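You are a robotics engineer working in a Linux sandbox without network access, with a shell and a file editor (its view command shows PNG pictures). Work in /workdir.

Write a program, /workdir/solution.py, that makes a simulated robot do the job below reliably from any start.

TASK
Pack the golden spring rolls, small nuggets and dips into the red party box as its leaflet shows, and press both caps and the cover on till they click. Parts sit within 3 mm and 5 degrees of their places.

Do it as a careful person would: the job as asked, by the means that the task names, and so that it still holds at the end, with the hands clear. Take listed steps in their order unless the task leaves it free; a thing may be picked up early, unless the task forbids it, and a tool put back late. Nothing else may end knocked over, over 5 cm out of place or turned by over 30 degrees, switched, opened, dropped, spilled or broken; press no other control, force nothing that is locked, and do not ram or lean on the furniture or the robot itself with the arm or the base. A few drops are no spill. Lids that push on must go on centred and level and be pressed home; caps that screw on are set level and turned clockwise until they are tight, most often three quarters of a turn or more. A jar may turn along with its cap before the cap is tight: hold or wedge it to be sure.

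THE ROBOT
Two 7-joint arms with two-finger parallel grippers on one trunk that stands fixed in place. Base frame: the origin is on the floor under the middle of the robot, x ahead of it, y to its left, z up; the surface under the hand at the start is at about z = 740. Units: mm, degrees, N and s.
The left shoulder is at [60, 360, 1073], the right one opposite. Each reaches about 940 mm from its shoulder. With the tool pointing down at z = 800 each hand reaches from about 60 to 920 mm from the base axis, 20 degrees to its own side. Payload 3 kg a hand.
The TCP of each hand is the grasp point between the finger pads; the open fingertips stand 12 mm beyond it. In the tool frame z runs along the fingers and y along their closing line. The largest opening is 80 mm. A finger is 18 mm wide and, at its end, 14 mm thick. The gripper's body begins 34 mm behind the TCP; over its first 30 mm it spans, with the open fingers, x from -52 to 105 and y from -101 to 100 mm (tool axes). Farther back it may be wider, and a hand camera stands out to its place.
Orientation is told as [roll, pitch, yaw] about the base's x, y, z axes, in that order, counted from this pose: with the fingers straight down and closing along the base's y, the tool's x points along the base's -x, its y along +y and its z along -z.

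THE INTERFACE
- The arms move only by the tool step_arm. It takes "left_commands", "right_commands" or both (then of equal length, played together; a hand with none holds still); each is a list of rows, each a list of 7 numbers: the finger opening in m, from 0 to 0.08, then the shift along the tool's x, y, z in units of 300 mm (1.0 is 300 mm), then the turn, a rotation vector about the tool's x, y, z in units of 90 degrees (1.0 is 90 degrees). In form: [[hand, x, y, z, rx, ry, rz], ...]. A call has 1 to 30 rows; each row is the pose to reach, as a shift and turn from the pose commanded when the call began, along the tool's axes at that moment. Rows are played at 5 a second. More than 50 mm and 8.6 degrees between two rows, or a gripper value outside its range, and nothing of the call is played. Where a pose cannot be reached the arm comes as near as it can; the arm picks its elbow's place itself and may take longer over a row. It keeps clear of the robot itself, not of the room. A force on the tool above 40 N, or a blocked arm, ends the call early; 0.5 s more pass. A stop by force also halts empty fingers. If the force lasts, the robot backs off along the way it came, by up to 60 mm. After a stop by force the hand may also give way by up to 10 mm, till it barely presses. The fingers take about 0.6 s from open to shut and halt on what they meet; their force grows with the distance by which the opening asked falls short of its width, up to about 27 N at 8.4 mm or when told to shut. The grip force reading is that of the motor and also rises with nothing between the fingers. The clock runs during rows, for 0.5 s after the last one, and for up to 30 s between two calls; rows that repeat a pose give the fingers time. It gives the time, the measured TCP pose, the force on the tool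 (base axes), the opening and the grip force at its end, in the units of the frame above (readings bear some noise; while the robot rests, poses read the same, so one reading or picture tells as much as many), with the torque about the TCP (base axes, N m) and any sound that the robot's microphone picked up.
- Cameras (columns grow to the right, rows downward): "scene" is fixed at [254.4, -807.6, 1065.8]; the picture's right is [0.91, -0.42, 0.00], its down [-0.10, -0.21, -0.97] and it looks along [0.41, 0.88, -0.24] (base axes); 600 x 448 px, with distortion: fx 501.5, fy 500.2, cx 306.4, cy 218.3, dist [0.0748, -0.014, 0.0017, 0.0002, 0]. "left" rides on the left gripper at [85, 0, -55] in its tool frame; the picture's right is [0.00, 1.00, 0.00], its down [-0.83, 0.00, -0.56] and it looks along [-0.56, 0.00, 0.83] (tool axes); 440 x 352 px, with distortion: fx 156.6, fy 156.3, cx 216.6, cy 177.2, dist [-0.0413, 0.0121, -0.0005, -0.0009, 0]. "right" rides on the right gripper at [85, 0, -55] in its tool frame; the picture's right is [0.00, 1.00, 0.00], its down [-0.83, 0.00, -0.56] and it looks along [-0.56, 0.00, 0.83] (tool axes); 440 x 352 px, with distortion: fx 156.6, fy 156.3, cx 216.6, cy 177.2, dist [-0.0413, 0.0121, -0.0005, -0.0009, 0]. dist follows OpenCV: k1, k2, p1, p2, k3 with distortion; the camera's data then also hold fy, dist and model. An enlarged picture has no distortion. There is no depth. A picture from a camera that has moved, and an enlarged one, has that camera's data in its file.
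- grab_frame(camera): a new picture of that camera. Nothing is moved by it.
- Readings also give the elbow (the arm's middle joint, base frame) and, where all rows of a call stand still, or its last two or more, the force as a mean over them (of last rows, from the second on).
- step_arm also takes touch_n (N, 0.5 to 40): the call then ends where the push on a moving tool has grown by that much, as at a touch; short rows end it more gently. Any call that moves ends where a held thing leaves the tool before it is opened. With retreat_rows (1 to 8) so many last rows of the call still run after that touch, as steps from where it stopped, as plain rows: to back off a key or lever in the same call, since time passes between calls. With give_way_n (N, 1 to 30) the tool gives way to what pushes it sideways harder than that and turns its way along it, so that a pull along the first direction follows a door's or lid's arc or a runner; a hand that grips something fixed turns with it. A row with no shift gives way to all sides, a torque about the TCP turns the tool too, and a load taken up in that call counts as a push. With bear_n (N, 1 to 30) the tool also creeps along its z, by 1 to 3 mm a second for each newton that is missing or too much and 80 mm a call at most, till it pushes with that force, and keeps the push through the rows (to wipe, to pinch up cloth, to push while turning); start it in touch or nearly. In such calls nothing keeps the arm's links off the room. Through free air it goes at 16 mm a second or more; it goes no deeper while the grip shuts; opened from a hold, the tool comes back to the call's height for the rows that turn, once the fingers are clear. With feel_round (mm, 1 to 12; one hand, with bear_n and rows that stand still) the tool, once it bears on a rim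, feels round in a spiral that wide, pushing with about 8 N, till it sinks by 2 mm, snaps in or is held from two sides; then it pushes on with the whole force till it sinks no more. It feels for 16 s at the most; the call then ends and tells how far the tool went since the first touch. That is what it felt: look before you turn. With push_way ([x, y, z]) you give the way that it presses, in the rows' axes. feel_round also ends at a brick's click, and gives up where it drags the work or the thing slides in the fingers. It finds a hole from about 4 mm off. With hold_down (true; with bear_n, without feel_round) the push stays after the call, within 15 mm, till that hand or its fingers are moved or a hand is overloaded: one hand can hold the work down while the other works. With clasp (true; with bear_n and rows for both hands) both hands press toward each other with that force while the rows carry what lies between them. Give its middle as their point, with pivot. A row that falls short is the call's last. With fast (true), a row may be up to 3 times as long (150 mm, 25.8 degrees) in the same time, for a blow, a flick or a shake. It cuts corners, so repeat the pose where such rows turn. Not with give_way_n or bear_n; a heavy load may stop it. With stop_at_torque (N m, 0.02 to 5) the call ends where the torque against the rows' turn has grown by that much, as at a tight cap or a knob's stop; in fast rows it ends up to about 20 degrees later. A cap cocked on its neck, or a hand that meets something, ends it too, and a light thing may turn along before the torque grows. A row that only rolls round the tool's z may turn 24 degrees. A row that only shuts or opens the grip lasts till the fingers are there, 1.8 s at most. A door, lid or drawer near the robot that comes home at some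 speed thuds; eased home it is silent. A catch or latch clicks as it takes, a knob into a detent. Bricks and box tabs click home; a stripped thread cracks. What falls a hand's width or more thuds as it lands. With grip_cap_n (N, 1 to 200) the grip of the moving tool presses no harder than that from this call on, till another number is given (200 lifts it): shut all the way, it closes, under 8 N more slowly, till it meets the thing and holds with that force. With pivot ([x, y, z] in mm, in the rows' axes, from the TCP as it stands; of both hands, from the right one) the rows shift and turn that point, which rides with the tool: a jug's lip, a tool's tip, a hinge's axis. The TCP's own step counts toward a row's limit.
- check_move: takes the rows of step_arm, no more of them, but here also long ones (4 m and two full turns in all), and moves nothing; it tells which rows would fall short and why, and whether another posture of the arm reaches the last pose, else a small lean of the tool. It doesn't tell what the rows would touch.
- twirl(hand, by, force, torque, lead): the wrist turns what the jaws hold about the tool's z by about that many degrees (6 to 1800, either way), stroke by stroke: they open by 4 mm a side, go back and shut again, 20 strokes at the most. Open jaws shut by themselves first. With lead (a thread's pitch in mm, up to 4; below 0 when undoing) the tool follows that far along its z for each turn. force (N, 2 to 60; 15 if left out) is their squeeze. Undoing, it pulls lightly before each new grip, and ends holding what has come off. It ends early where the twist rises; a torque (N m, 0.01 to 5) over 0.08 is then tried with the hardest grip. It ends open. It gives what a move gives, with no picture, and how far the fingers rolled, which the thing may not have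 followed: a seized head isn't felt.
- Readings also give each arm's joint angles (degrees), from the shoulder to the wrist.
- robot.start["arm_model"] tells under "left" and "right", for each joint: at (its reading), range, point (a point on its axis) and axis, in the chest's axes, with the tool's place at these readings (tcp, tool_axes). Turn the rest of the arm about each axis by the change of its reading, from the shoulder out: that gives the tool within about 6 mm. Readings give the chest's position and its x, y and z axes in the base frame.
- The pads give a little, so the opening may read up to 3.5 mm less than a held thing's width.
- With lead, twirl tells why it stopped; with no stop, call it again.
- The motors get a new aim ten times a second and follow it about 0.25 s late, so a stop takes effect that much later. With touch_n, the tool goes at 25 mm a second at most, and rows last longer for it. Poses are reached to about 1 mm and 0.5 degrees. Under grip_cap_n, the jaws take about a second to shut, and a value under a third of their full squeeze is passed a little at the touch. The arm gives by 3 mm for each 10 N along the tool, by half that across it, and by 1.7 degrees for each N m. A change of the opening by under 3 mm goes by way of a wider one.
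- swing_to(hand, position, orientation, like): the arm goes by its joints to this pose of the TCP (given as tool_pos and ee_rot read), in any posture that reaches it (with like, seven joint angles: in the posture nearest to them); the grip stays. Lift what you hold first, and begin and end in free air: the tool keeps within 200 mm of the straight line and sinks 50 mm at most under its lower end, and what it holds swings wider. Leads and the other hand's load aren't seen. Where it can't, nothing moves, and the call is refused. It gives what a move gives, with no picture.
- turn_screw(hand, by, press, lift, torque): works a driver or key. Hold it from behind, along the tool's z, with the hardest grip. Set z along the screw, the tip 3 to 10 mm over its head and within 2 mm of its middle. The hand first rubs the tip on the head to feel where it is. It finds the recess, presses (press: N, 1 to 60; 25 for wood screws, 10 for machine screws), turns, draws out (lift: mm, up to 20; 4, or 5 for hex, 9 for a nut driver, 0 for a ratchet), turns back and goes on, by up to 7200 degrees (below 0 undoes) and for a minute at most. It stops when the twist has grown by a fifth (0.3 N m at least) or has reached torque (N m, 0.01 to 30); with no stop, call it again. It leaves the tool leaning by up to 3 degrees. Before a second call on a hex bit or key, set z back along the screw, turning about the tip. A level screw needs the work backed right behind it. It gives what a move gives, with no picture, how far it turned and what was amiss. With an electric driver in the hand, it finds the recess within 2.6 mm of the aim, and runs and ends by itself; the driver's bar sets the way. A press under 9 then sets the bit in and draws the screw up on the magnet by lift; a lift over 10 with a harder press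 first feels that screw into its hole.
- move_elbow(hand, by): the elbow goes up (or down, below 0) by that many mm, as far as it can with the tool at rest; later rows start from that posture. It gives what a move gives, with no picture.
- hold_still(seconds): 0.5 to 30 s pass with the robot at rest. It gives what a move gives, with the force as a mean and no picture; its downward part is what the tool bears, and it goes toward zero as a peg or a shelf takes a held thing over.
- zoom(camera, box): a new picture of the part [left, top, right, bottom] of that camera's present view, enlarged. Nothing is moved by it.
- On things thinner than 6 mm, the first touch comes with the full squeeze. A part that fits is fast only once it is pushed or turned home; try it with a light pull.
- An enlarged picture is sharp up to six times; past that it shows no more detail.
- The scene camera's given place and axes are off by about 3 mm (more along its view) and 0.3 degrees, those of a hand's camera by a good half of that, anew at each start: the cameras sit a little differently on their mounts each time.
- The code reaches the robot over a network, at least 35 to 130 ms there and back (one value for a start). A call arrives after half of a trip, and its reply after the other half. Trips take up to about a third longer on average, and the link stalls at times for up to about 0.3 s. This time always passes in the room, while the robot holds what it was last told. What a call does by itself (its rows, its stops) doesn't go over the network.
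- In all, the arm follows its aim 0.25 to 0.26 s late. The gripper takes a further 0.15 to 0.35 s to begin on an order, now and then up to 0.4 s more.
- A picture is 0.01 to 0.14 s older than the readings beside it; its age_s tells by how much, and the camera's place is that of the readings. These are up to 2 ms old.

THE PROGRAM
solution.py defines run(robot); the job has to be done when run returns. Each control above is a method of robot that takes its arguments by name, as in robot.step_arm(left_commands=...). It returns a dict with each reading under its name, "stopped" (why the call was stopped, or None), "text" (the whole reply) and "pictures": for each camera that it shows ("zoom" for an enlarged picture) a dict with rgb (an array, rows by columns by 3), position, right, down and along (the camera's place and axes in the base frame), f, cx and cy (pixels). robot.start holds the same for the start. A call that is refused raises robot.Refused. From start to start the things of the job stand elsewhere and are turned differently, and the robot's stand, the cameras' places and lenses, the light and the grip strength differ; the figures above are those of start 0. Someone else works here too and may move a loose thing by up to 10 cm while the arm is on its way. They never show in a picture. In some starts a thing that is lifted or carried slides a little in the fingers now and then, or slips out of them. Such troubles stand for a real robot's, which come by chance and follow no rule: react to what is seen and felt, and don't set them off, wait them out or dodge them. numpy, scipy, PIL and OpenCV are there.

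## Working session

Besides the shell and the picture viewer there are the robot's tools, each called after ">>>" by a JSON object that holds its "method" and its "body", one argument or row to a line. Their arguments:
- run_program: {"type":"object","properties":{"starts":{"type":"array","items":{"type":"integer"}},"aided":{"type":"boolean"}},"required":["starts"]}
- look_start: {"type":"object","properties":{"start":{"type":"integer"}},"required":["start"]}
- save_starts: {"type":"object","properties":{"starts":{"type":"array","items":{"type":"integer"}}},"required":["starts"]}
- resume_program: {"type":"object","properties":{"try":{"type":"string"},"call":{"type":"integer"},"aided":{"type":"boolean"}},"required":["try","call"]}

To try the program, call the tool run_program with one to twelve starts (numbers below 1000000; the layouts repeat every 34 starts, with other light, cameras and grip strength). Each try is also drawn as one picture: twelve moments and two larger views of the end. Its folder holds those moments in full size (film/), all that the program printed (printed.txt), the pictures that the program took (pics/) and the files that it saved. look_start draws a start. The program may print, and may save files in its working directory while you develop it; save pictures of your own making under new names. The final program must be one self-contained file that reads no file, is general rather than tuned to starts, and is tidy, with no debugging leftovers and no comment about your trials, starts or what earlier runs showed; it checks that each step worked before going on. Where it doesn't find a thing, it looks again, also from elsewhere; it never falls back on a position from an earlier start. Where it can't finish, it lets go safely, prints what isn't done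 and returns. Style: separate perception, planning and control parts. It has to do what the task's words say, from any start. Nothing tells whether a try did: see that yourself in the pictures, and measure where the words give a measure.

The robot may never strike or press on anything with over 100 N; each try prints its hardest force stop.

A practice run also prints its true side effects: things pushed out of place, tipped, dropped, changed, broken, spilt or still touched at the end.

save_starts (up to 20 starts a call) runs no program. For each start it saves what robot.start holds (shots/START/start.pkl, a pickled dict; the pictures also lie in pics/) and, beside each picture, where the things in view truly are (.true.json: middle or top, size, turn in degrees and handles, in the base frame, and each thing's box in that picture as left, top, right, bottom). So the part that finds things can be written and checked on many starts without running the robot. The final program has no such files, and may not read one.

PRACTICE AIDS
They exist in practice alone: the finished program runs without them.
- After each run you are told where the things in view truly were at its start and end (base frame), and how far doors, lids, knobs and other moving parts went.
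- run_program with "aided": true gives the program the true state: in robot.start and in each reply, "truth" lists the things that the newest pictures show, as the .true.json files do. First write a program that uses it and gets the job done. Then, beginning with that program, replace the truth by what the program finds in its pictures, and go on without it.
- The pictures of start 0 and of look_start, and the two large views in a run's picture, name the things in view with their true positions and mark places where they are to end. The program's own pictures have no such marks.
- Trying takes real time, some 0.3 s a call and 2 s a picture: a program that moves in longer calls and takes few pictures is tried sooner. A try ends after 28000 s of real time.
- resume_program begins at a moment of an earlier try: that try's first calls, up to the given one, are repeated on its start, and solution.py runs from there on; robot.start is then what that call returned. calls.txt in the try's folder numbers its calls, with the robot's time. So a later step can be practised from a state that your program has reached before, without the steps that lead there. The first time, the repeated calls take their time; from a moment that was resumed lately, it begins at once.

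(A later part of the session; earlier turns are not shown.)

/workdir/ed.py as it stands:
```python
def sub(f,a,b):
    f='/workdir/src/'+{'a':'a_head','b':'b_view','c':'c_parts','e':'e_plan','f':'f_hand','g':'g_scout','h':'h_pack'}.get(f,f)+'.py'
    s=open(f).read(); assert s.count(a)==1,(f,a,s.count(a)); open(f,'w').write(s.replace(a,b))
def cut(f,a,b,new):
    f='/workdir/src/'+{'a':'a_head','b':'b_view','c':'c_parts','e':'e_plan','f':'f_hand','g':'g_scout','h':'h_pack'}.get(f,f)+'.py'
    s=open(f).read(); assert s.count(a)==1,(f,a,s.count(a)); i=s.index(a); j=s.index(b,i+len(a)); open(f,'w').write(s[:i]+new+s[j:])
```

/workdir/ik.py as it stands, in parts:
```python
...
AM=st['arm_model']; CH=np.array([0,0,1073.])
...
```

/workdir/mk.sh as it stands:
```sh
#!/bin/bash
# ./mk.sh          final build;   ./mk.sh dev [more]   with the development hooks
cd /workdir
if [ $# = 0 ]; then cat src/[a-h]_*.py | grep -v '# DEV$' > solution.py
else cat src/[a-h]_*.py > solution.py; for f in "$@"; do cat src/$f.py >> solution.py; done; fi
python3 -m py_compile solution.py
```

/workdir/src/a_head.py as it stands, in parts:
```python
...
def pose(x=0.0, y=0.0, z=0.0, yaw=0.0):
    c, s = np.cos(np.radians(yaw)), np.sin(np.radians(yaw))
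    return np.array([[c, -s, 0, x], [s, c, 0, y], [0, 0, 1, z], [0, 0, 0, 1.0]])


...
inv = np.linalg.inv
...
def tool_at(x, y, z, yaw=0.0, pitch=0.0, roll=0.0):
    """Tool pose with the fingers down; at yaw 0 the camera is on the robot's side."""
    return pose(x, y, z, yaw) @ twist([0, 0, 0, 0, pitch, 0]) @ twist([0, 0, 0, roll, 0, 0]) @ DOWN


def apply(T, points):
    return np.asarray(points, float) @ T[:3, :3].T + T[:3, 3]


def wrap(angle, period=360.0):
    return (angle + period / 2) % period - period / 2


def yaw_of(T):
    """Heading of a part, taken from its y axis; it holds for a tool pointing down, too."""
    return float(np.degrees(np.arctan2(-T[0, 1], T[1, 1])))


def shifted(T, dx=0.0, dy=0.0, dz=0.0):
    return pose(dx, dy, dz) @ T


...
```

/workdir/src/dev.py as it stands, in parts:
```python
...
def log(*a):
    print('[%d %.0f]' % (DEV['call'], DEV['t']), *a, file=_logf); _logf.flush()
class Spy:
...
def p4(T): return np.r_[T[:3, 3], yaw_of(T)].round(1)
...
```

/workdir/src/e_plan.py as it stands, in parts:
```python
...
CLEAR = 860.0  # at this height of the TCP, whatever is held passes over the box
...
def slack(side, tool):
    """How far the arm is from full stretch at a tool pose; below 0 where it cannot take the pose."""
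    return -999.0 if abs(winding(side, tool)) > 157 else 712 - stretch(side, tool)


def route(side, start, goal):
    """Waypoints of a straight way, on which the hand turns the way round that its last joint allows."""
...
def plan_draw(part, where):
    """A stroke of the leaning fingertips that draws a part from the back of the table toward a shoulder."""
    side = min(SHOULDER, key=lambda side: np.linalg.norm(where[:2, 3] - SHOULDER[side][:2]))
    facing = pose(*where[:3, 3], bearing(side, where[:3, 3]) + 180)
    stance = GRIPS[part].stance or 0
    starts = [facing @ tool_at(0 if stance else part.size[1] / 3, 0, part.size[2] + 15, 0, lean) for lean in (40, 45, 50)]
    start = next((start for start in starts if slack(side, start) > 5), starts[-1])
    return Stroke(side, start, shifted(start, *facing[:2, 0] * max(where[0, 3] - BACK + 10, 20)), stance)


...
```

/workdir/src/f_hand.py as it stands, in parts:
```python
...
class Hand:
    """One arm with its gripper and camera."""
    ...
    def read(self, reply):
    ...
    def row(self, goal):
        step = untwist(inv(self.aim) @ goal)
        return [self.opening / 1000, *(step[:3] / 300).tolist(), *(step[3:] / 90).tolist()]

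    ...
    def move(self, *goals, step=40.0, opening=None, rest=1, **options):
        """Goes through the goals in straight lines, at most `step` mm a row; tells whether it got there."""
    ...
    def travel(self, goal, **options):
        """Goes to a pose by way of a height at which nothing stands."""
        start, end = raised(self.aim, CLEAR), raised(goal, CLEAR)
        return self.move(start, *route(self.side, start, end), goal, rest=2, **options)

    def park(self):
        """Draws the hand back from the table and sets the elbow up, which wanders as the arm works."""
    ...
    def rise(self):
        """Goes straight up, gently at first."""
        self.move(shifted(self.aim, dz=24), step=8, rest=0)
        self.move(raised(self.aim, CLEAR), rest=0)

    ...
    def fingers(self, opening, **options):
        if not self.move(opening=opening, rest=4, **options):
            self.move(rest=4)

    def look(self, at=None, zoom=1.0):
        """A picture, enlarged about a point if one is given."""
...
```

View /workdir/viz/a.png

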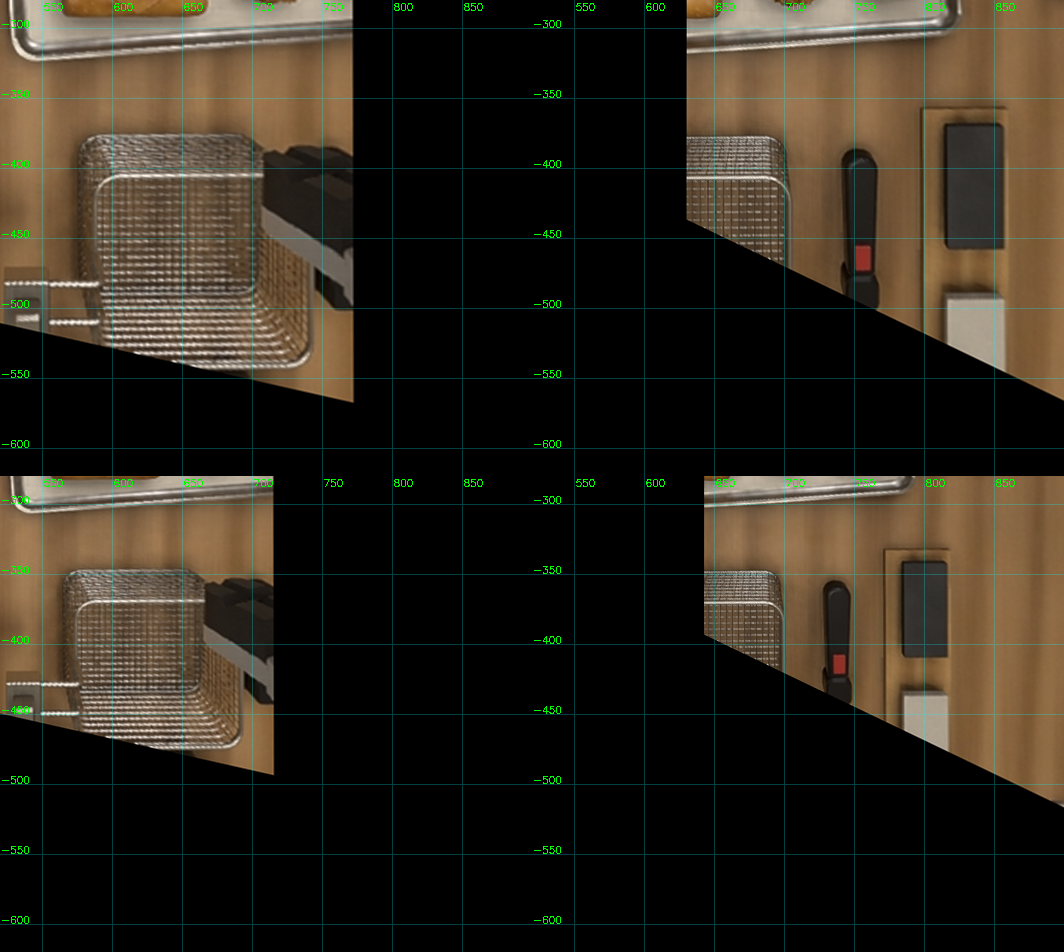

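```bash
cd /workdir && cat > t23.py <<'E'
from ik import *
def chain(side,q):
    m=AM[side]; T=np.eye(4); out=[]
    for ax,p,at,a in zip(m['axis'],m['point'],m['at'],q):
        p=np.array(p); out.append((apply(T,p)+CH,T[:3,:3]@ax))
        R=np.eye(4); R[:3,:3]=cv2.Rodrigues(np.array(ax)*np.radians(a-at))[0]; R[:3,3]=p-R[:3,:3]@p; T=T@R
    return out
np.set_printoptions(precision=1)
import re
for r in ['026_start75']+[os.path.basename(x) for x in sorted(glob.glob('runs/01[57]*'))]:
    J={int(l.split()[0]):(l.split()[1],[float(x) for x in l.split()[2:-1]]) for l in open('runs/%s/joints.txt'%r)}
    for l in open('runs/%s/log.txt'%r):
        if 'drag end' in l:
            c=int(l[1:].split()[0]); s,v=J[c]
            if abs(v[14])>20:
                C=chain(s,v[:7]); print(r,c,'tcp',np.array(v[10:13]),'lean',v[14],'wrist',C[5][0],'axis',C[5][1].round(2).tolist(),'q5,6',v[4:6])
E
python3 t23.py
```

```text
026_start75 66 tcp [ 844.5 -329.3  754.8] lean 50.3 wrist [ 670.4 -419.8  864.9] axis [-0.62, 0.3, -0.73] q5,6 [-40.3, -29.1]
026_start75 81 tcp [ 911.5 -324.   769.6] lean 51.5 wrist [ 712.5 -392.6  847.4] axis [-0.45, 0.72, -0.53] q5,6 [-40.2, -10.2]
026_start75 95 tcp [ 843.5 -329.3  755.3] lean 44.2 wrist [ 646.4 -379.4  850.6] axis [-0.39, 0.85, -0.35] q5,6 [-25.2, -15.6]
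026_start75 111 tcp [ 842.9 -328.   764.9] lean 40.1 wrist [ 672.6 -405.5  888.8] axis [-0.64, 0.57, -0.52] q5,6 [-57.5, -5.9]
015_start53 548 tcp [ 836.  -158.1  765. ] lean 40.2 wrist [ 658.8 -244.6  872.6] axis [-0.55, 0.78, -0.29] q5,6 [-29.0, -5.5]
015_start53 632 tcp [ 843.9 -268.7  764.9] lean 40.1 wrist [ 646.6 -303.3  866.9] axis [-0.21, 0.97, -0.09] q5,6 [-7.6, -8.4]
017_start42 617 tcp [ 844.4 -164.5  765.1] lean 40.2 wrist [ 688.2 -272.4  885.5] axis [-0.72, 0.49, -0.49] q5,6 [-60.8, 1.0]
017_start69 670 tcp [ 845.6 -160.1  764.9] lean 39.9 wrist [ 691.2 -269.4  886.9] axis [-0.72, 0.49, -0.48] q5,6 [-64.5, 3.5]
017_start70 578 tcp [ 843.9 -271.2  765. ] lean 40.1 wrist [ 683.1 -363.6  891.4] axis [-0.7, 0.48, -0.53] q5,6 [-64.9, -2.7]
017_start70 641 tcp [ 845.1 -167.8  765.2] lean 40.4 wrist [ 683.3 -270.4  882.6] axis [-0.69, 0.56, -0.46] q5,6 [-53.0, -1.1]
017_start75 572 tcp [ 845.4 -170.8  764.9] lean 40.1 wrist [ 688.4 -277.4  885.6] axis [-0.72, 0.51, -0.48] q5,6 [-61.2, 1.2]
017_start82 566 tcp [ 846.  -174.2  765. ] lean 40.0 wrist [ 687.7 -278.8  885.3] axis [-0.71, 0.52, -0.48] q5,6 [-59.8, 1.0]
017_start85 599 tcp [ 845.4 -167.9  765. ] lean 39.9 wrist [ 688.1 -273.8  886.3] axis [-0.71, 0.52, -0.48] q5,6 [-59.9, 1.5]
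```

```bash
cd /workdir && python3 - <<'E'
from ed import *
sub('e','''    starts = [facing @ tool_at(0 if stance else part.size[1] / 3, 0, part.size[2] + 15, 0, lean) for lean in (40, 45, 50)]
    start = next((start for start in starts if slack(side, start) > 5), starts[-1])
''','''    start = facing @ tool_at(0 if stance else 0.4 * part.size[1], 0, part.size[2] + 15, 0, 40)
''')
E
cat > src/x_drop.py <<'E'

def run(robot):
    robot = Spy(robot)
    h = Hand(robot, 'left'); r = Hand(robot, 'right'); r.park()
    rng = np.random.default_rng(int(abs(robot.start['left_tool_pos'][0]) * 10))
    def truth(name): return [t for t in robot.grab_frame(camera='left')['truth'] if name in t['name'] and 'stand' not in t['name']]
    h.travel(tool_at(600, 200, 950, 0, 15), opening=80)
    b = truth('party box')[0]; box = pose(*b['centre'][:2], 740, b['yaw']); D = sorted(truth('divider'), key=lambda t: t['centre'][1])
    for t, x in zip(D, (82, -32)):
        G = tool_at(*t['centre'][:2], 787, wrap(t['yaw'] + 90, 180))
        h.travel(shifted(G, dz=30), opening=14); h.move(G, step=5); h.fingers(0, grip_cap_n=20); h.rise()
        S = box @ pose(x, 0, 4, 90); goal = tool_at(*S[:2, 3], CLEAR, wrap(yaw_of(S), 180))
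        path = [h.aim] + route('left', h.aim, goal) + [goal] * 3
        k = int(rng.integers(0, len(path) - 2))
        rows = []
        for i, p in enumerate(path):
            h.opening = 0 if i < k else 14; rows.append(h.row(p))
        h.read(robot.step_arm(left_commands=rows)); h.aim = h.pose
        h.travel(tool_at(600, 200, 950, 0, 15), opening=80)
        print('row', k, 'of', len(path), [(p4(inv(box) @ pose(*t['centre'], t['yaw'])).round().tolist(), t['tilt']) for t in truth('divider')])
    v = h.look()
E
./mk.sh dev x_drop
```

```text
(no output)
```

>>> {"method": "run_program", "body": {
  "starts": [34,37,39,43,46,50],
  "aided": true
}}

```text
start 34: the program ran to its end; ended at 39 s after 24 calls; force stops 0; side effects: none; picture: runs/027_start34/film.png
truly, at the start (base frame, mm): party box middle [557.0, 101.0, 766.0], turned -81.0 degrees; gold divider middle [552.0, 340.0, 768.0], turned -102.0 degrees; gold divider middle [546.0, 310.0, 768.0], turned -102.0 degrees; roll rack middle [751.0, 271.0, 749.0], turned 3.0 degrees; golden spring roll middle [503.0, -166.0, 755.0], turned 13.0 degrees; golden spring roll middle [515.0, -213.0, 755.0], turned 8.0 degrees; golden spring roll middle [520.0, -261.0, 755.0], turned 12.0 degrees; golden spring roll middle [532.0, -307.0, 755.0], turned 7.0 degrees; small nugget middle [601.0, -157.0, 754.0], turned 18.0 degrees; small nugget middle [612.0, -220.0, 754.0], turned 0.0 degrees; small nugget middle [624.0, -283.0, 754.0], turned 14.0 degrees; small nugget middle [668.0, -145.0, 754.0], turned 4.0 degrees; small nugget middle [679.0, -208.0, 754.0], turned 22.0 degrees; small nugget middle [691.0, -271.0, 754.0], turned 7.0 degrees; chili dip cup middle [725.0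, 114.0, 756.0], turned -82.0 degrees; mustard dip cup middle [739.0, -35.0, 756.0], turned -117.0 degrees
truly, at the end (base frame, mm): party box middle [557.0, 101.0, 766.0], turned -82.0 degrees; gold divider middle [547.0, 305.0, 760.0], turned 79.0 degrees; gold divider middle [569.0, 20.0, 798.0], turned -82.0 degrees; roll rack middle [751.0, 271.0, 749.0], turned 3.0 degrees; golden spring roll middle [503.0, -166.0, 755.0], turned 13.0 degrees; golden spring roll middle [515.0, -213.0, 755.0], turned 8.0 degrees; golden spring roll middle [520.0, -261.0, 755.0], turned 12.0 degrees; golden spring roll middle [532.0, -307.0, 755.0], turned 7.0 degrees; small nugget middle [601.0, -157.0, 754.0], turned 18.0 degrees; small nugget middle [612.0, -220.0, 754.0], turned 0.0 degrees; small nugget middle [624.0, -283.0, 754.0], turned 14.0 degrees; small nugget middle [668.0, -145.0, 754.0], turned 4.0 degrees; small nugget middle [679.0, -208.0, 754.0], turned 22.0 degrees; small nugget middle [691.0, -271.0, 754.0], turned 7.0 degrees; chili dip cup middle [725.0, 114.0, 756.0], turned -82.0 degrees; mustard dip cup middle [739.0, -35.0, 756.0], turned -117.0 degrees
row 9 of 12 [([-237.0, 32.0, 28.0, -21.0], 0), ([82.0, -1.0, 58.0, -1.0], 9)]
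row 1 of 10 [([-203.0, 22.0, 20.0, 160.0], 90), ([82.0, -1.0, 58.0, -1.0], 9)]

start 37: the program ran to its end; ended at 38 s after 24 calls; force stops 0; side effects: none; picture: runs/027_start37/film.png
truly, at the start (base frame, mm): party box middle [579.0, 99.0, 766.0], turned -90.0 degrees; gold divider middle [558.0, 333.0, 768.0], turned -94.0 degrees; gold divider middle [556.0, 303.0, 768.0], turned -94.0 degrees; roll rack middle [761.0, 190.0, 749.0], turned 0.0 degrees; golden spring roll middle [551.0, -123.0, 755.0], turned -1.0 degrees; golden spring roll middle [551.0, -171.0, 755.0], turned -6.0 degrees; golden spring roll middle [544.0, -218.0, 755.0], turned -2.0 degrees; golden spring roll middle [544.0, -266.0, 755.0], turned -7.0 degrees; small nugget middle [648.0, -138.0, 754.0], turned 4.0 degrees; small nugget middle [644.0, -201.0, 754.0], turned -14.0 degrees; small nugget middle [639.0, -265.0, 754.0], turned 0.0 degrees; small nugget middle [716.0, -143.0, 754.0], turned -10.0 degrees; small nugget middle [711.0, -206.0, 754.0], turned 8.0 degrees; small nugget middle [707.0, -270.0, 754.0], turned -7.0 degrees; chili dip cup middle [736.0, 61.0, 756.0], turned -97.0 degrees; mustard dip cup middle [752.0, -32.0, 756.0], turned -76.0 degrees
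truly, at the end (base frame, mm): party box middle [579.0, 99.0, 766.0], turned -90.0 degrees; gold divider middle [557.0, 273.0, 745.0], turned -90.0 degrees; gold divider middle [580.0, -6.0, 771.0], turned -25.0 degrees; roll rack middle [761.0, 190.0, 749.0], turned 0.0 degrees; golden spring roll middle [551.0, -123.0, 755.0], turned -1.0 degrees; golden spring roll middle [551.0, -171.0, 755.0], turned -6.0 degrees; golden spring roll middle [544.0, -218.0, 755.0], turned -2.0 degrees; golden spring roll middle [544.0, -266.0, 755.0], turned -7.0 degrees; small nugget middle [648.0, -138.0, 754.0], turned 4.0 degrees; small nugget middle [644.0, -201.0, 754.0], turned -14.0 degrees; small nugget middle [639.0, -265.0, 754.0], turned 0.0 degrees; small nugget middle [716.0, -143.0, 754.0], turned -10.0 degrees; small nugget middle [711.0, -206.0, 754.0], turned 8.0 degrees; small nugget middle [707.0, -270.0, 754.0], turned -7.0 degrees; chili dip cup middle [736.0, 61.0, 756.0], turned -97.0 degrees; mustard dip cup middle [752.0, -32.0, 756.0], turned -76.0 degrees
row 8 of 12 [([-234.0, -21.0, 28.0, -4.0], 0), ([104.0, 1.0, 31.0, 65.0], 85)]
row 1 of 10 [([-174.0, -22.0, 5.0, -0.0], 81), ([105.0, 1.0, 31.0, 65.0], 85)]

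start 39: the program ran to its end; ended at 42 s after 24 calls; force stops 0; side effects: none; picture: runs/027_start39/film.png
truly, at the start (base frame, mm): party box middle [574.0, 125.0, 766.0], turned -94.0 degrees; gold divider middle [692.0, 342.0, 768.0], turned -91.0 degrees; gold divider middle [692.0, 312.0, 768.0], turned -91.0 degrees; roll rack middle [764.0, 203.0, 749.0], turned 0.0 degrees; golden spring roll middle [508.0, -103.0, 755.0], turned -2.0 degrees; golden spring roll middle [507.0, -151.0, 755.0], turned -7.0 degrees; golden spring roll middle [500.0, -198.0, 755.0], turned -3.0 degrees; golden spring roll middle [499.0, -247.0, 755.0], turned -8.0 degrees; small nugget middle [605.0, -119.0, 754.0], turned 3.0 degrees; small nugget middle [599.0, -183.0, 754.0], turned -15.0 degrees; small nugget middle [594.0, -247.0, 754.0], turned -1.0 degrees; small nugget middle [672.0, -125.0, 754.0], turned -11.0 degrees; small nugget middle [667.0, -188.0, 754.0], turned 7.0 degrees; small nugget middle [662.0, -252.0, 754.0], turned -8.0 degrees; chili dip cup middle [743.0, 71.0, 756.0], turned -90.0 degrees; mustard dip cup middle [777.0, -91.0, 756.0], turned -121.0 degrees
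truly, at the end (base frame, mm): party box middle [574.0, 125.0, 766.0], turned -94.0 degrees; gold divider middle [661.0, 298.0, 757.0], turned -91.0 degrees; gold divider middle [692.0, 316.0, 768.0], turned -91.0 degrees; roll rack middle [764.0, 203.0, 749.0], turned 0.0 degrees; golden spring roll middle [508.0, -103.0, 755.0], turned -2.0 degrees; golden spring roll middle [507.0, -151.0, 755.0], turned -7.0 degrees; golden spring roll middle [500.0, -198.0, 755.0], turned -3.0 degrees; golden spring roll middle [499.0, -247.0, 755.0], turned -8.0 degrees; small nugget middle [605.0, -119.0, 754.0], turned 3.0 degrees; small nugget middle [599.0, -183.0, 754.0], turned -15.0 degrees; small nugget middle [594.0, -247.0, 754.0], turned -1.0 degrees; small nugget middle [672.0, -125.0, 754.0], turned -11.0 degrees; small nugget middle [667.0, -188.0, 754.0], turned 7.0 degrees; small nugget middle [662.0, -252.0, 754.0], turned -8.0 degrees; chili dip cup middle [743.0, 71.0, 756.0], turned -90.0 degrees; mustard dip cup middle [777.0, -91.0, 756.0], turned -121.0 degrees
row 0 of 12 [([-225.0, 103.0, 28.0, 3.0], 0), ([-195.0, 105.0, 28.0, 3.0], 0)]
row 2 of 10 [([-179.0, 75.0, 17.0, 3.0], 43), ([-199.0, 104.0, 28.0, 3.0], 9)]

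start 43: the program ran to its end; ended at 42 s after 24 calls; force stops 0; side effects: none; picture: runs/027_start43/film.png
truly, at the start (base frame, mm): party box middle [586.0, 119.0, 766.0], turned -88.0 degrees; gold divider middle [586.0, 342.0, 768.0], turned -79.0 degrees; gold divider middle [592.0, 313.0, 768.0], turned -79.0 degrees; roll rack middle [771.0, 206.0, 749.0], turned -6.0 degrees; golden spring roll middle [506.0, -143.0, 755.0], turned 2.0 degrees; golden spring roll middle [509.0, -191.0, 755.0], turned -3.0 degrees; golden spring roll middle [505.0, -239.0, 755.0], turned 1.0 degrees; golden spring roll middle [508.0, -287.0, 755.0], turned -4.0 degrees; small nugget middle [604.0, -152.0, 754.0], turned 7.0 degrees; small nugget middle [603.0, -216.0, 754.0], turned -11.0 degrees; small nugget middle [603.0, -280.0, 754.0], turned 3.0 degrees; small nugget middle [672.0, -153.0, 754.0], turned -7.0 degrees; small nugget middle [671.0, -217.0, 754.0], turned 11.0 degrees; small nugget middle [671.0, -281.0, 754.0], turned -4.0 degrees; chili dip cup middle [755.0, 76.0, 756.0], turned -75.0 degrees; mustard dip cup middle [764.0, -66.0, 756.0], turned -76.0 degrees
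truly, at the end (base frame, mm): party box middle [585.0, 119.0, 766.0], turned -88.0 degrees; gold divider middle [606.0, 320.0, 760.0], turned 133.0 degrees; gold divider middle [598.0, 64.0, 771.0], turned 2.0 degrees; roll rack middle [771.0, 206.0, 749.0], turned -6.0 degrees; golden spring roll middle [506.0, -143.0, 755.0], turned 2.0 degrees; golden spring roll middle [509.0, -191.0, 755.0], turned -3.0 degrees; golden spring roll middle [505.0, -239.0, 755.0], turned 1.0 degrees; golden spring roll middle [508.0, -287.0, 755.0], turned -4.0 degrees; small nugget middle [604.0, -152.0, 754.0], turned 7.0 degrees; small nugget middle [603.0, -216.0, 754.0], turned -11.0 degrees; small nugget middle [603.0, -280.0, 754.0], turned 3.0 degrees; small nugget middle [672.0, -153.0, 754.0], turned -7.0 degrees; small nugget middle [671.0, -217.0, 754.0], turned 11.0 degrees; small nugget middle [671.0, -281.0, 754.0], turned -4.0 degrees; chili dip cup middle [755.0, 76.0, 756.0], turned -75.0 degrees; mustard dip cup middle [764.0, -66.0, 756.0], turned -76.0 degrees
row 7 of 12 [([-223.0, 8.0, 28.0, 9.0], 0), ([55.0, 10.0, 31.0, 90.0], 90)]
row 0 of 9 [([-200.0, 27.0, 20.0, -139.0], 90), ([55.0, 10.0, 31.0, 90.0], 90)]

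start 46: the program ran to its end; ended at 40 s after 24 calls; force stops 0; side effects: none; picture: runs/027_start46/film.png
truly, at the start (base frame, mm): party box middle [584.0, 113.0, 766.0], turned -82.0 degrees; gold divider middle [598.0, 340.0, 768.0], turned -88.0 degrees; gold divider middle [599.0, 310.0, 768.0], turned -88.0 degrees; roll rack middle [769.0, 197.0, 749.0], turned -4.0 degrees; golden spring roll middle [529.0, -147.0, 755.0], turned 0.0 degrees; golden spring roll middle [529.0, -195.0, 755.0], turned -5.0 degrees; golden spring roll middle [524.0, -243.0, 755.0], turned -1.0 degrees; golden spring roll middle [525.0, -291.0, 755.0], turned -6.0 degrees; small nugget middle [626.0, -160.0, 754.0], turned 5.0 degrees; small nugget middle [623.0, -224.0, 754.0], turned -13.0 degrees; small nugget middle [620.0, -288.0, 754.0], turned 1.0 degrees; small nugget middle [694.0, -163.0, 754.0], turned -9.0 degrees; small nugget middle [691.0, -227.0, 754.0], turned 9.0 degrees; small nugget middle [688.0, -291.0, 754.0], turned -6.0 degrees; chili dip cup middle [756.0, 41.0, 756.0], turned -81.0 degrees; mustard dip cup middle [784.0, -51.0, 756.0], turned -108.0 degrees
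truly, at the end (base frame, mm): party box middle [488.0, 108.0, 766.0], turned -81.0 degrees; gold divider middle [638.0, 133.0, 773.0], turned -171.0 degrees; gold divider middle [598.0, 311.0, 768.0], turned -88.0 degrees; roll rack middle [769.0, 197.0, 749.0], turned -4.0 degrees; golden spring roll middle [529.0, -147.0, 755.0], turned 0.0 degrees; golden spring roll middle [529.0, -195.0, 755.0], turned -5.0 degrees; golden spring roll middle [524.0, -243.0, 755.0], turned -1.0 degrees; golden spring roll middle [525.0, -291.0, 755.0], turned -6.0 degrees; small nugget middle [626.0, -160.0, 754.0], turned 5.0 degrees; small nugget middle [623.0, -224.0, 754.0], turned -13.0 degrees; small nugget middle [620.0, -288.0, 754.0], turned 1.0 degrees; small nugget middle [694.0, -163.0, 754.0], turned -9.0 degrees; small nugget middle [691.0, -227.0, 754.0], turned 9.0 degrees; small nugget middle [688.0, -291.0, 754.0], turned -6.0 degrees; chili dip cup middle [756.0, 41.0, 756.0], turned -81.0 degrees; mustard dip cup middle [784.0, -51.0, 756.0], turned -108.0 degrees
row 0 of 12 [([-223.0, 46.0, 28.0, -6.0], 0), ([-194.0, 41.0, 28.0, -6.0], 0)]
row 7 of 10 [([-12.0, 56.0, 33.0, -89.0], 91), ([-194.0, 41.0, 28.0, -6.0], 0)]

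start 50: the program ran to its end; ended at 42 s after 24 calls; force stops 0; side effects: none; picture: runs/027_start50/film.png
truly, at the start (base frame, mm): party box middle [573.0, 96.0, 766.0], turned -86.0 degrees; gold divider middle [597.0, 335.0, 768.0], turned -89.0 degrees; gold divider middle [597.0, 305.0, 768.0], turned -89.0 degrees; roll rack middle [771.0, 215.0, 749.0], turned 10.0 degrees; golden spring roll middle [573.0, -145.0, 755.0], turned 7.0 degrees; golden spring roll middle [579.0, -192.0, 755.0], turned 2.0 degrees; golden spring roll middle [579.0, -240.0, 755.0], turned 6.0 degrees; golden spring roll middle [586.0, -288.0, 755.0], turned 1.0 degrees; small nugget middle [671.0, -146.0, 754.0], turned 12.0 degrees; small nugget middle [676.0, -210.0, 754.0], turned -6.0 degrees; small nugget middle [680.0, -274.0, 754.0], turned 8.0 degrees; small nugget middle [739.0, -141.0, 754.0], turned -2.0 degrees; small nugget middle [743.0, -205.0, 754.0], turned 16.0 degrees; small nugget middle [748.0, -269.0, 754.0], turned 1.0 degrees; chili dip cup middle [786.0, 44.0, 756.0], turned -116.0 degrees; mustard dip cup middle [778.0, -34.0, 756.0], turned -97.0 degrees
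truly, at the end (base frame, mm): party box middle [573.0, 96.0, 766.0], turned -86.0 degrees; gold divider middle [571.0, 128.0, 766.0], turned -86.0 degrees; gold divider middle [582.0, 25.0, 770.0], turned -5.0 degrees; roll rack middle [771.0, 215.0, 749.0], turned 10.0 degrees; golden spring roll middle [573.0, -145.0, 755.0], turned 7.0 degrees; golden spring roll middle [579.0, -192.0, 755.0], turned 2.0 degrees; golden spring roll middle [579.0, -240.0, 755.0], turned 6.0 degrees; golden spring roll middle [586.0, -288.0, 755.0], turned 1.0 degrees; small nugget middle [671.0, -146.0, 754.0], turned 12.0 degrees; small nugget middle [676.0, -210.0, 754.0], turned -6.0 degrees; small nugget middle [680.0, -274.0, 754.0], turned 8.0 degrees; small nugget middle [739.0, -141.0, 754.0], turned -2.0 degrees; small nugget middle [743.0, -205.0, 754.0], turned 16.0 degrees; small nugget middle [748.0, -269.0, 754.0], turned 1.0 degrees; chili dip cup middle [786.0, 44.0, 756.0], turned -116.0 degrees; mustard dip cup middle [778.0, -34.0, 756.0], turned -97.0 degrees
row 8 of 12 [([-237.0, 41.0, 28.0, -3.0], 0), ([72.0, 4.0, 30.0, 81.0], 90)]
row 7 of 10 [([-32.0, 0.0, 26.0, 0.0], 0), ([72.0, 4.0, 30.0, 81.0], 90)]
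```

```bash
cd /workdir && ls && cat mk.sh && wc -l src/*.py && ls runs | tail -8
```

```text
__pycache__
ba.py
base.py
chk.sh
ed.py
ik.py
leaf.py
lib.py
mk.sh
mont.py
mounts.pkl
pics
runs
shots
solution.py
src
src_v1
src_v2
start0
stat.py
swiv.py
t10.py
t11.py
t12.py
t13.py
t14.py
t15.py
t16.py
t17.py
t18.py
t19.py
t2.py
t20.py
t21.py
t22.py
t23.py
t3.py
t4.py
t5.py
t6.py
t7.py
t8.py
t9.py
t_cal.py
tools.py
viz
#!/bin/bash
# ./mk.sh          final build;   ./mk.sh dev [more]   with the development hooks
cd /workdir
if [ $# = 0 ]; then cat src/[a-h]_*.py | grep -v '# DEV$' > solution.py
else cat src/[a-h]_*.py > solution.py; for f in "$@"; do cat src/$f.py >> solution.py; done; fi
python3 -m py_compile solution.py
   79 src/a_head.py
  264 src/b_view.py
  195 src/c_parts.py
   35 src/col1.py
   46 src/dev.py
  188 src/e_plan.py
   73 src/exp1.py
   44 src/exp2.py
   18 src/exp3.py
  142 src/f_hand.py
  189 src/g_scout.py
  263 src/h_pack.py
    1 src/x_cfg.py
   21 src/x_drop.py
   19 src/x_open.py
   12 src/x_res.py
   22 src/x_roll.py
 1611 total
025_start70
026_start75
027_start34
027_start37
027_start39
027_start43
027_start46
027_start50
```

```bash
cd /workdir && cat src/a_head.py src/b_view.py
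```

```text
"""Packs the party box as its leaflet shows: dividers, rack, rolls, nuggets, dips, caps, cover.

Lengths are in mm, angles in degrees, forces in N. Poses are 4 x 4 matrices in the base frame.
"""
from collections import namedtuple
from functools import partial
from itertools import product

import cv2
import numpy as np
from scipy.ndimage import map_coordinates
from scipy.spatial.transform import Rotation

# =====================================================================================
# Geometry
# =====================================================================================

TABLE = 740.0
TIP = 12.0  # the fingertips stand this far beyond the TCP


def pose(x=0.0, y=0.0, z=0.0, yaw=0.0):
    c, s = np.cos(np.radians(yaw)), np.sin(np.radians(yaw))
    return np.array([[c, -s, 0, x], [s, c, 0, y], [0, 0, 1, z], [0, 0, 0, 1.0]])


def twist(step):
    """Pose from a shift and a rotation vector."""
    out = np.eye(4)
    out[:3, :3] = cv2.Rodrigues(np.radians(np.asarray(step[3:6], float)))[0]
    out[:3, 3] = step[:3]
    return out


def untwist(T):
    return np.r_[T[:3, 3], Rotation.from_matrix(T[:3, :3]).as_rotvec(degrees=True)]


inv = np.linalg.inv
DOWN = np.diag([-1.0, 1.0, -1.0, 1.0])  # the tool's axes when the fingers point down


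def tool_at(x, y, z, yaw=0.0, pitch=0.0, roll=0.0):
    """Tool pose with the fingers down; at yaw 0 the camera is on the robot's side."""
    return pose(x, y, z, yaw) @ twist([0, 0, 0, 0, pitch, 0]) @ twist([0, 0, 0, roll, 0, 0]) @ DOWN


def apply(T, points):
    return np.asarray(points, float) @ T[:3, :3].T + T[:3, 3]


def wrap(angle, period=360.0):
    return (angle + period / 2) % period - period / 2


def yaw_of(T):
    """Heading of a part, taken from its y axis; it holds for a tool pointing down, too."""
    return float(np.degrees(np.arctan2(-T[0, 1], T[1, 1])))


def shifted(T, dx=0.0, dy=0.0, dz=0.0):
    return pose(dx, dy, dz) @ T


def at_height(T, z):
    return shifted(T, dz=z - T[2, 3])


def raised(T, z):
    return at_height(T, max(T[2, 3], z))


def apart(a, b):
    """Level distance between two poses."""
    return float(np.hypot(*(a[:2, 3] - b[:2, 3])))


def unit(v):
    return v / (np.linalg.norm(v, axis=-1, keepdims=True) + 1e-12)


# =====================================================================================
# Perception: pictures, search and edge fitting
# =====================================================================================

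MOUNT = np.array([[0, -0.8272, -0.5619, 85], [1, 0, 0, 0], [0, -0.5619, 0.8272, -55], [0, 0, 0, 1.0]])
BLACK_LEVEL = 14.0  # with this added, ratios of sRGB values do not depend on the exposure


def ramp(value, zero, one):
    return np.clip((value - zero) / (one - zero), 0, 1)


# Channels of the balanced colours r, g, b, in which the table's wood reads 1 : 0.77 : 0.55.
BRIGHTNESS = {
    "red": lambda r, g, b: r,
    "green": lambda r, g, b: g,
    "blue": lambda r, g, b: b,
    "warm": lambda r, g, b: 1.5 * (r - 1.2 * b),
    "leafy": lambda r, g, b: 2 * (g - r),
    "ruddy": lambda r, g, b: r - 2 * g + b,
}
# Channels of u = log(r / g), v = log(g / b) and the log brightness, all counted from the wood's.
HUES = {
    "gilt": lambda u, v, light: 2 * (v - 2 * u) + light,
    "pale": lambda u, v, light: -2 * (u + v),
    "is black": lambda u, v, light: ramp(v, -0.06, -0.16) * ramp(light, 0.0, -0.3),
    "is red": lambda u, v, light: ramp(u - 0.5 * v, 0.1, 0.3),
    "is gold": lambda u, v, light: ramp(v - 2 * u + 0.3 * np.maximum(light, 0), 0.08, 0.22) * ramp(u, -0.25, -0.15),
    "is steel": lambda u, v, light: ramp(u + v, -0.06, -0.25),
    "is food": lambda u, v, light: ramp(u + v, 0.1, 0.24) * ramp(u - v, 0.15, 0.0) * ramp(v - 4 * u, 0.5, 0.3),
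    "is mustard": lambda u, v, light: ramp(v, 0.3, 0.55) * ramp(u, 0.25, 0.12),
    "is chili": lambda u, v, light: ramp(u, 0.25, 0.5),
    "is green": lambda u, v, light: ramp(u, -0.33, -0.48),
}


def white_balance(rgb):
    """Gains that take a camera's colour cast out, from a picture in which wood prevails."""
    r, g, b = cv2.split(np.asarray(rgb, np.float32)[:len(rgb) * 2 // 3] + BLACK_LEVEL)
    wood = (r > 1.1 * g) & (g > 1.2 * b)
    return np.array([1.3 * np.median((g / r)[wood]), 1, np.median((g / b)[wood]) / 1.4], np.float32)


class View:
    """A picture of a hand camera with the tool pose at which it was taken."""

    def __init__(self, picture, tool, mount, gap, balance):
        self.rgb = (np.asarray(picture["rgb"], np.float32) + BLACK_LEVEL) * balance
        self.f = np.array([picture["f"], picture.get("fy", picture["f"])])
        self.centre = np.array([picture["cx"], picture["cy"]]) - 0.5
        self.dist = picture.get("dist")
        self.tool, self.gap = tool, gap
        self.set_mount(mount)
        self.channels = {}

    def set_mount(self, mount):
        self.camera = self.tool @ mount
        self.eye = self.camera[:3, 3]

    def project(self, points, camera=None):
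        camera = self.camera if camera is None else camera
        local = (np.asarray(points, float) - camera[:3, 3]) @ camera[:3, :3]
        depth = np.maximum(local[..., 2], 1e-3)
        x, y = np.clip(local[..., 0] / depth, -3, 3), np.clip(local[..., 1] / depth, -3, 3)
        if self.dist is not None:
            k1, k2, p1, p2, k3 = self.dist
            r2 = x * x + y * y
            gain = 1 + r2 * (k1 + r2 * (k2 + r2 * k3))
            x, y = (x * gain + 2 * p1 * x * y + p2 * (r2 + 2 * x * x),
                    y * gain + p1 * (r2 + 2 * y * y) + 2 * p2 * x * y)
        return np.stack([x, y], -1) * self.f + self.centre

    def scale(self, points):
        """Pixels per mm at these points."""
        return self.f[0] / np.maximum((points - self.eye) @ self.camera[:3, 2], 20)

    def channel(self, name):
        if name not in self.channels:
            r, g, b = cv2.split(cv2.GaussianBlur(self.rgb, (0, 0), 0.6))
            if name in BRIGHTNESS:
                self.channels[name] = BRIGHTNESS[name](r, g, b)
            else:
                u, v = np.log(r / g / 1.3), np.log(g / b / 1.4)
                wood = (abs(u) < 0.06) & (abs(v) < 0.1)
                level = np.median(g[wood]) if wood.mean() > 0.05 else 170.0
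                self.channels[name] = (100 * HUES[name](u, v, np.log(g / level))).astype(np.float32)
        return self.channels[name]

    def sample(self, name, uv):
        return map_coordinates(self.channel(name), [uv[..., 1], uv[..., 0]], order=1, mode="nearest")

    def sees(self, points):
        """Which points lie in the picture and are not hidden by the hand's own body or fingers."""
        uv = self.project(points)
        height, width = self.rgb.shape[:2]
        inside = (uv > 2).all(-1) & (uv[..., 0] < width - 3) & (uv[..., 1] < height - 3)
        to_tool = inv(self.tool)
        eye = apply(to_tool, self.eye)
        ray = apply(to_tool, points) - eye
        inside &= ray[..., 2] > -0.27 * ray[..., 0]
        for face in (12.0, 0.0, -12.0):
            share = (face - eye[0]) / np.minimum(ray[..., 0], -1e-6)
            side = abs(eye[1] + share * ray[..., 1]) - self.gap / 2
            z = eye[2] + share * ray[..., 2]
            thick = np.interp(z, [-22, -5, 0], [28, 18, 16.5])
            hollow = np.interp(z, [-22, -7, -6], [8, 5, -1.5])
            inside &= ~((share < 1) & (z < TIP + 1.5) & (side > hollow) & (side < thick))
        return inside


Sighting = namedtuple("Sighting", "score pose")


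def colour_map(views, colour, ground):
    """How much of a colour lies at each ground point, each taken from the nearest view that shows it."""
    value, nearest = np.zeros(ground.shape[:2], np.float32), np.full(ground.shape[:2], np.inf)
    for view in views:
        distance = np.where(view.sees(ground), np.linalg.norm(ground - view.eye, axis=-1), np.inf)
        better = distance < nearest
        value[better], nearest[better] = view.sample(colour, view.project(ground[better])) / 100, distance[better]
    return value


def search(views, part, height, middle, span, count=1):
    """Likely poses of a part standing at a height within a window, by its colour and shape; the best first."""
    grain, radius = part.grain, part.size[0] / 2 + 14
    steps = [np.arange(m - s - radius, m + s + radius, grain) for m, s in zip(middle, span)]
    ground = np.stack([*np.meshgrid(*steps), np.full((len(steps[1]), len(steps[0])), height + part.face)], -1)
    colour = colour_map(views, part.colour, ground)
    side = np.arange(-int(radius / grain), int(radius / grain) + 1) * grain
    x, y = np.meshgrid(side, side)
    best, turn = np.zeros(colour.shape), np.zeros(colour.shape)
    for yaw in np.arange(-90, 90, np.degrees(1.5 * grain / radius)) if part.period else [0.0]:
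        c, s = np.cos(np.radians(yaw)), np.sin(np.radians(yaw))
        on, off = (test(abs(c * x + s * y), abs(c * y - s * x)) for test in (part.on, part.off))
        score = cv2.filter2D(colour, -1, (on / on.sum() - off / off.sum()).astype(np.float32))
        turn[score > best] = yaw
        best = np.maximum(best, score)
    best[(abs(ground[..., :2] - middle) > span).any(-1)] = 0
    found = []
    while len(found) < count and best.max() > part.likeness:
        k = np.unravel_index(best.argmax(), best.shape)
        found.append(Sighting(best[k], pose(*ground[k][:2], height, turn[k])))
        local = abs(apply(inv(found[-1].pose), ground))
        best[(local[..., 0] < part.size[0] * 0.7) & (local[..., 1] < max(part.size[1] * 0.8, 14))] = 0
    return found


# Points on a part's edge, the edge's direction there, and the side on which a channel is higher.
Edge = namedtuple("Edge", "points along high channel")
Fit = namedtuple("Fit", "pose support spread")


def edge_in(view, edge, T):
    """The points of an edge that show: in the part, in pixels, and with their normals in the picture."""
    world = apply(T, edge.points)
    keep = view.sees(world)
    world = world[keep]
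    uv = view.project(world)
    along = unit(view.project(world + 0.3 * edge.along[keep] @ T[:3, :3].T) - uv)
    normal = np.stack([along[:, 1], -along[:, 0]], 1)
    across = ((view.project(world + 0.3 * edge.high[keep] @ T[:3, :3].T) - uv) * normal).sum(1)
    return edge.points[keep], uv, normal * np.where(across < 0, -1, 1)[:, None]


def find_edge(view, edge, T, reach):
    """Searches across a projected edge; gives the points that show, their pixels, normals and strength."""
    points, uv, normal = edge_in(view, edge, T)
    scale = view.scale(apply(T, points))
    span = np.maximum(reach * scale, 1.5)
    steps = np.arange(-span.max(initial=2) - 2, span.max(initial=2) + 2.01, 0.5)
    profile = view.sample(edge.channel, uv[:, None] + steps[None, :, None] * normal[:, None])
    slope, steps = profile[:, 2:] - profile[:, :-2], steps[1:-1]
    nearness = np.where(abs(steps) <= span[:, None], 1 - 0.4 * (steps / span[:, None]) ** 2, 0)
    best = (slope * nearness).argmax(1)
    strength = slope[np.arange(len(best)), best]
    weight = np.clip(slope - 0.6 * strength[:, None], 0, None) * (abs(steps - steps[best][:, None]) < 2.1)
    offset = (weight * steps).sum(1) / (weight.sum(1) + 1e-9)
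    return points, uv + offset[:, None] * normal, normal / scale[:, None], strength


def find_edges(view, edges, T, reach):
    """Clear edge points of a part in one view, and the number of points that were looked for."""
    found = [find_edge(view, edge, T, reach) for edge in edges]
    clear = [f[3] > max(3.0, 0.25 * np.percentile(f[3], 75)) if len(f[3]) else np.zeros(0, bool) for f in found]
    points, pixels, normals = (np.concatenate([f[k][c] for f, c in zip(found, clear)]) for k in range(3))
    return points, pixels, normals, sum(len(c) for c in clear)


def scan(view, edges, start, span, step=1.5):
    """Tries a grid of poses about a start, within a span for each freedom; gives the one that suits the edges best."""
    lever = max(np.linalg.norm(edge.points[:, :2], axis=1).max(initial=1) for edge in edges)
    steps = [step] * 3 + [np.degrees(step / lever)] * 3
    axes = [np.linspace(-s, s, 2 * int(np.ceil(s / d)) + 1) for s, d in zip(span, steps)]
    shifts, turns = (np.stack(np.meshgrid(*a), -1).reshape(-1, 3) for a in (axes[:3], axes[3:]))
    score = np.zeros((len(turns), len(shifts)))
    blur = max(0.4 * step * view.scale(start[:3, 3]), 0.5)
    slopes = {name: np.stack(np.gradient(cv2.GaussianBlur(view.channel(name), (0, 0), blur))[::-1], -1) * blur
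              for name in {edge.channel for edge in edges}}
    limit = np.array(view.rgb.shape[1::-1]) - 1
    for edge in edges:
        points, _, normal = edge_in(view, edge, start)
        for k, turn in enumerate(turns):
            moved = apply(twist([0, 0, 0, *turn]), points) + shifts[:, None]
            uv = np.clip(np.rint(view.project(apply(start, moved))), 0, limit).astype(int)
            slope = slopes[edge.channel][uv[..., 1], uv[..., 0]]
            score[k] += ((slope * normal).sum(-1) / (np.linalg.norm(slope, axis=-1) + 10)).sum(1)
    k, j = np.unravel_index(score.argmax(), score.shape)
    return np.r_[shifts[j], turns[k]]


def solve(residuals, x, sigma, scale):
    """Robust Gauss-Newton with a prior of the given widths about zero; gives x and its uncertainty."""
    x, free = x.copy(), np.flatnonzero(sigma)
    prior = (0.6 / sigma[free]) ** 2
    for _ in range(5):
        r = residuals(x)
        J = np.stack([(residuals(x + 0.02 * np.eye(len(x))[k]) - r) / 0.02 for k in free], 1)
        weighted = J / (1 + (r / scale) ** 2)[:, None]
        H = weighted.T @ J + np.diag(prior)
        x[free] -= np.linalg.solve(H, weighted.T @ r + prior * x[free])
    spread = np.zeros(len(x))
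    spread[free] = 0.6 * np.sqrt(np.diag(inv(H)))
    return x, spread


def fit_edges(views, edges_of, start, sigma, span=None, tolerance=0.8):
    """Moves a model, within the freedoms that sigma leaves, onto the edges in the pictures."""
    x, sigma = np.zeros(6), np.array(sigma, float)
    if span is not None:
        x = scan(views[0], edges_of(apply(inv(start), views[0].eye)), start, span)
    for reach in (2.5, 2.0, 1.5):
        T = start @ twist(x)
        found = [find_edges(view, edges_of(apply(inv(T), view.eye)), T, reach * tolerance / 0.8) for view in views]

        def residuals(x):
            T = start @ twist(x)
            return np.concatenate([((view.project(apply(T, points)) - pixels) * normals).sum(1)
                                   for view, (points, pixels, normals, _) in zip(views, found)])

        x, spread = solve(residuals, x, sigma, 0.4 * reach * tolerance)
    support = (abs(residuals(x)) < tolerance).sum() / max(sum(f[3] for f in found), 20)
    return Fit(start @ twist(x), support, spread)


def calibrate(views, box):
    """Finds how a camera sits on its hand, from views of the box taken at different headings."""
    x = np.zeros(12)
    sigma = np.array([20, 20, 0.1, 0, 0, 10, 2, 2, 4, 0.25, 0.25, 0.25])
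    for reach in (9, 5, 2.5, 1.5):
        for view in views:
            view.set_mount(MOUNT @ twist(x[6:]))
        found = [find_edges(view, box_edges(None), box @ twist(x), reach) for view in views]

        def residuals(x):
            T, mount = box @ twist(x), MOUNT @ twist(x[6:])
            return np.concatenate([((view.project(apply(T, points), view.tool @ mount) - pixels) * normals).sum(1)
                                   for view, (points, pixels, normals, _) in zip(views, found)])

        x, spread = solve(residuals, x, sigma, max(0.25 * reach, 0.4))
    support = (abs(residuals(x)) < 0.8).sum() / max(sum(f[3] for f in found), 20)
    return MOUNT @ twist(x[6:]), Fit(box @ twist(x), support, spread[:6])
```

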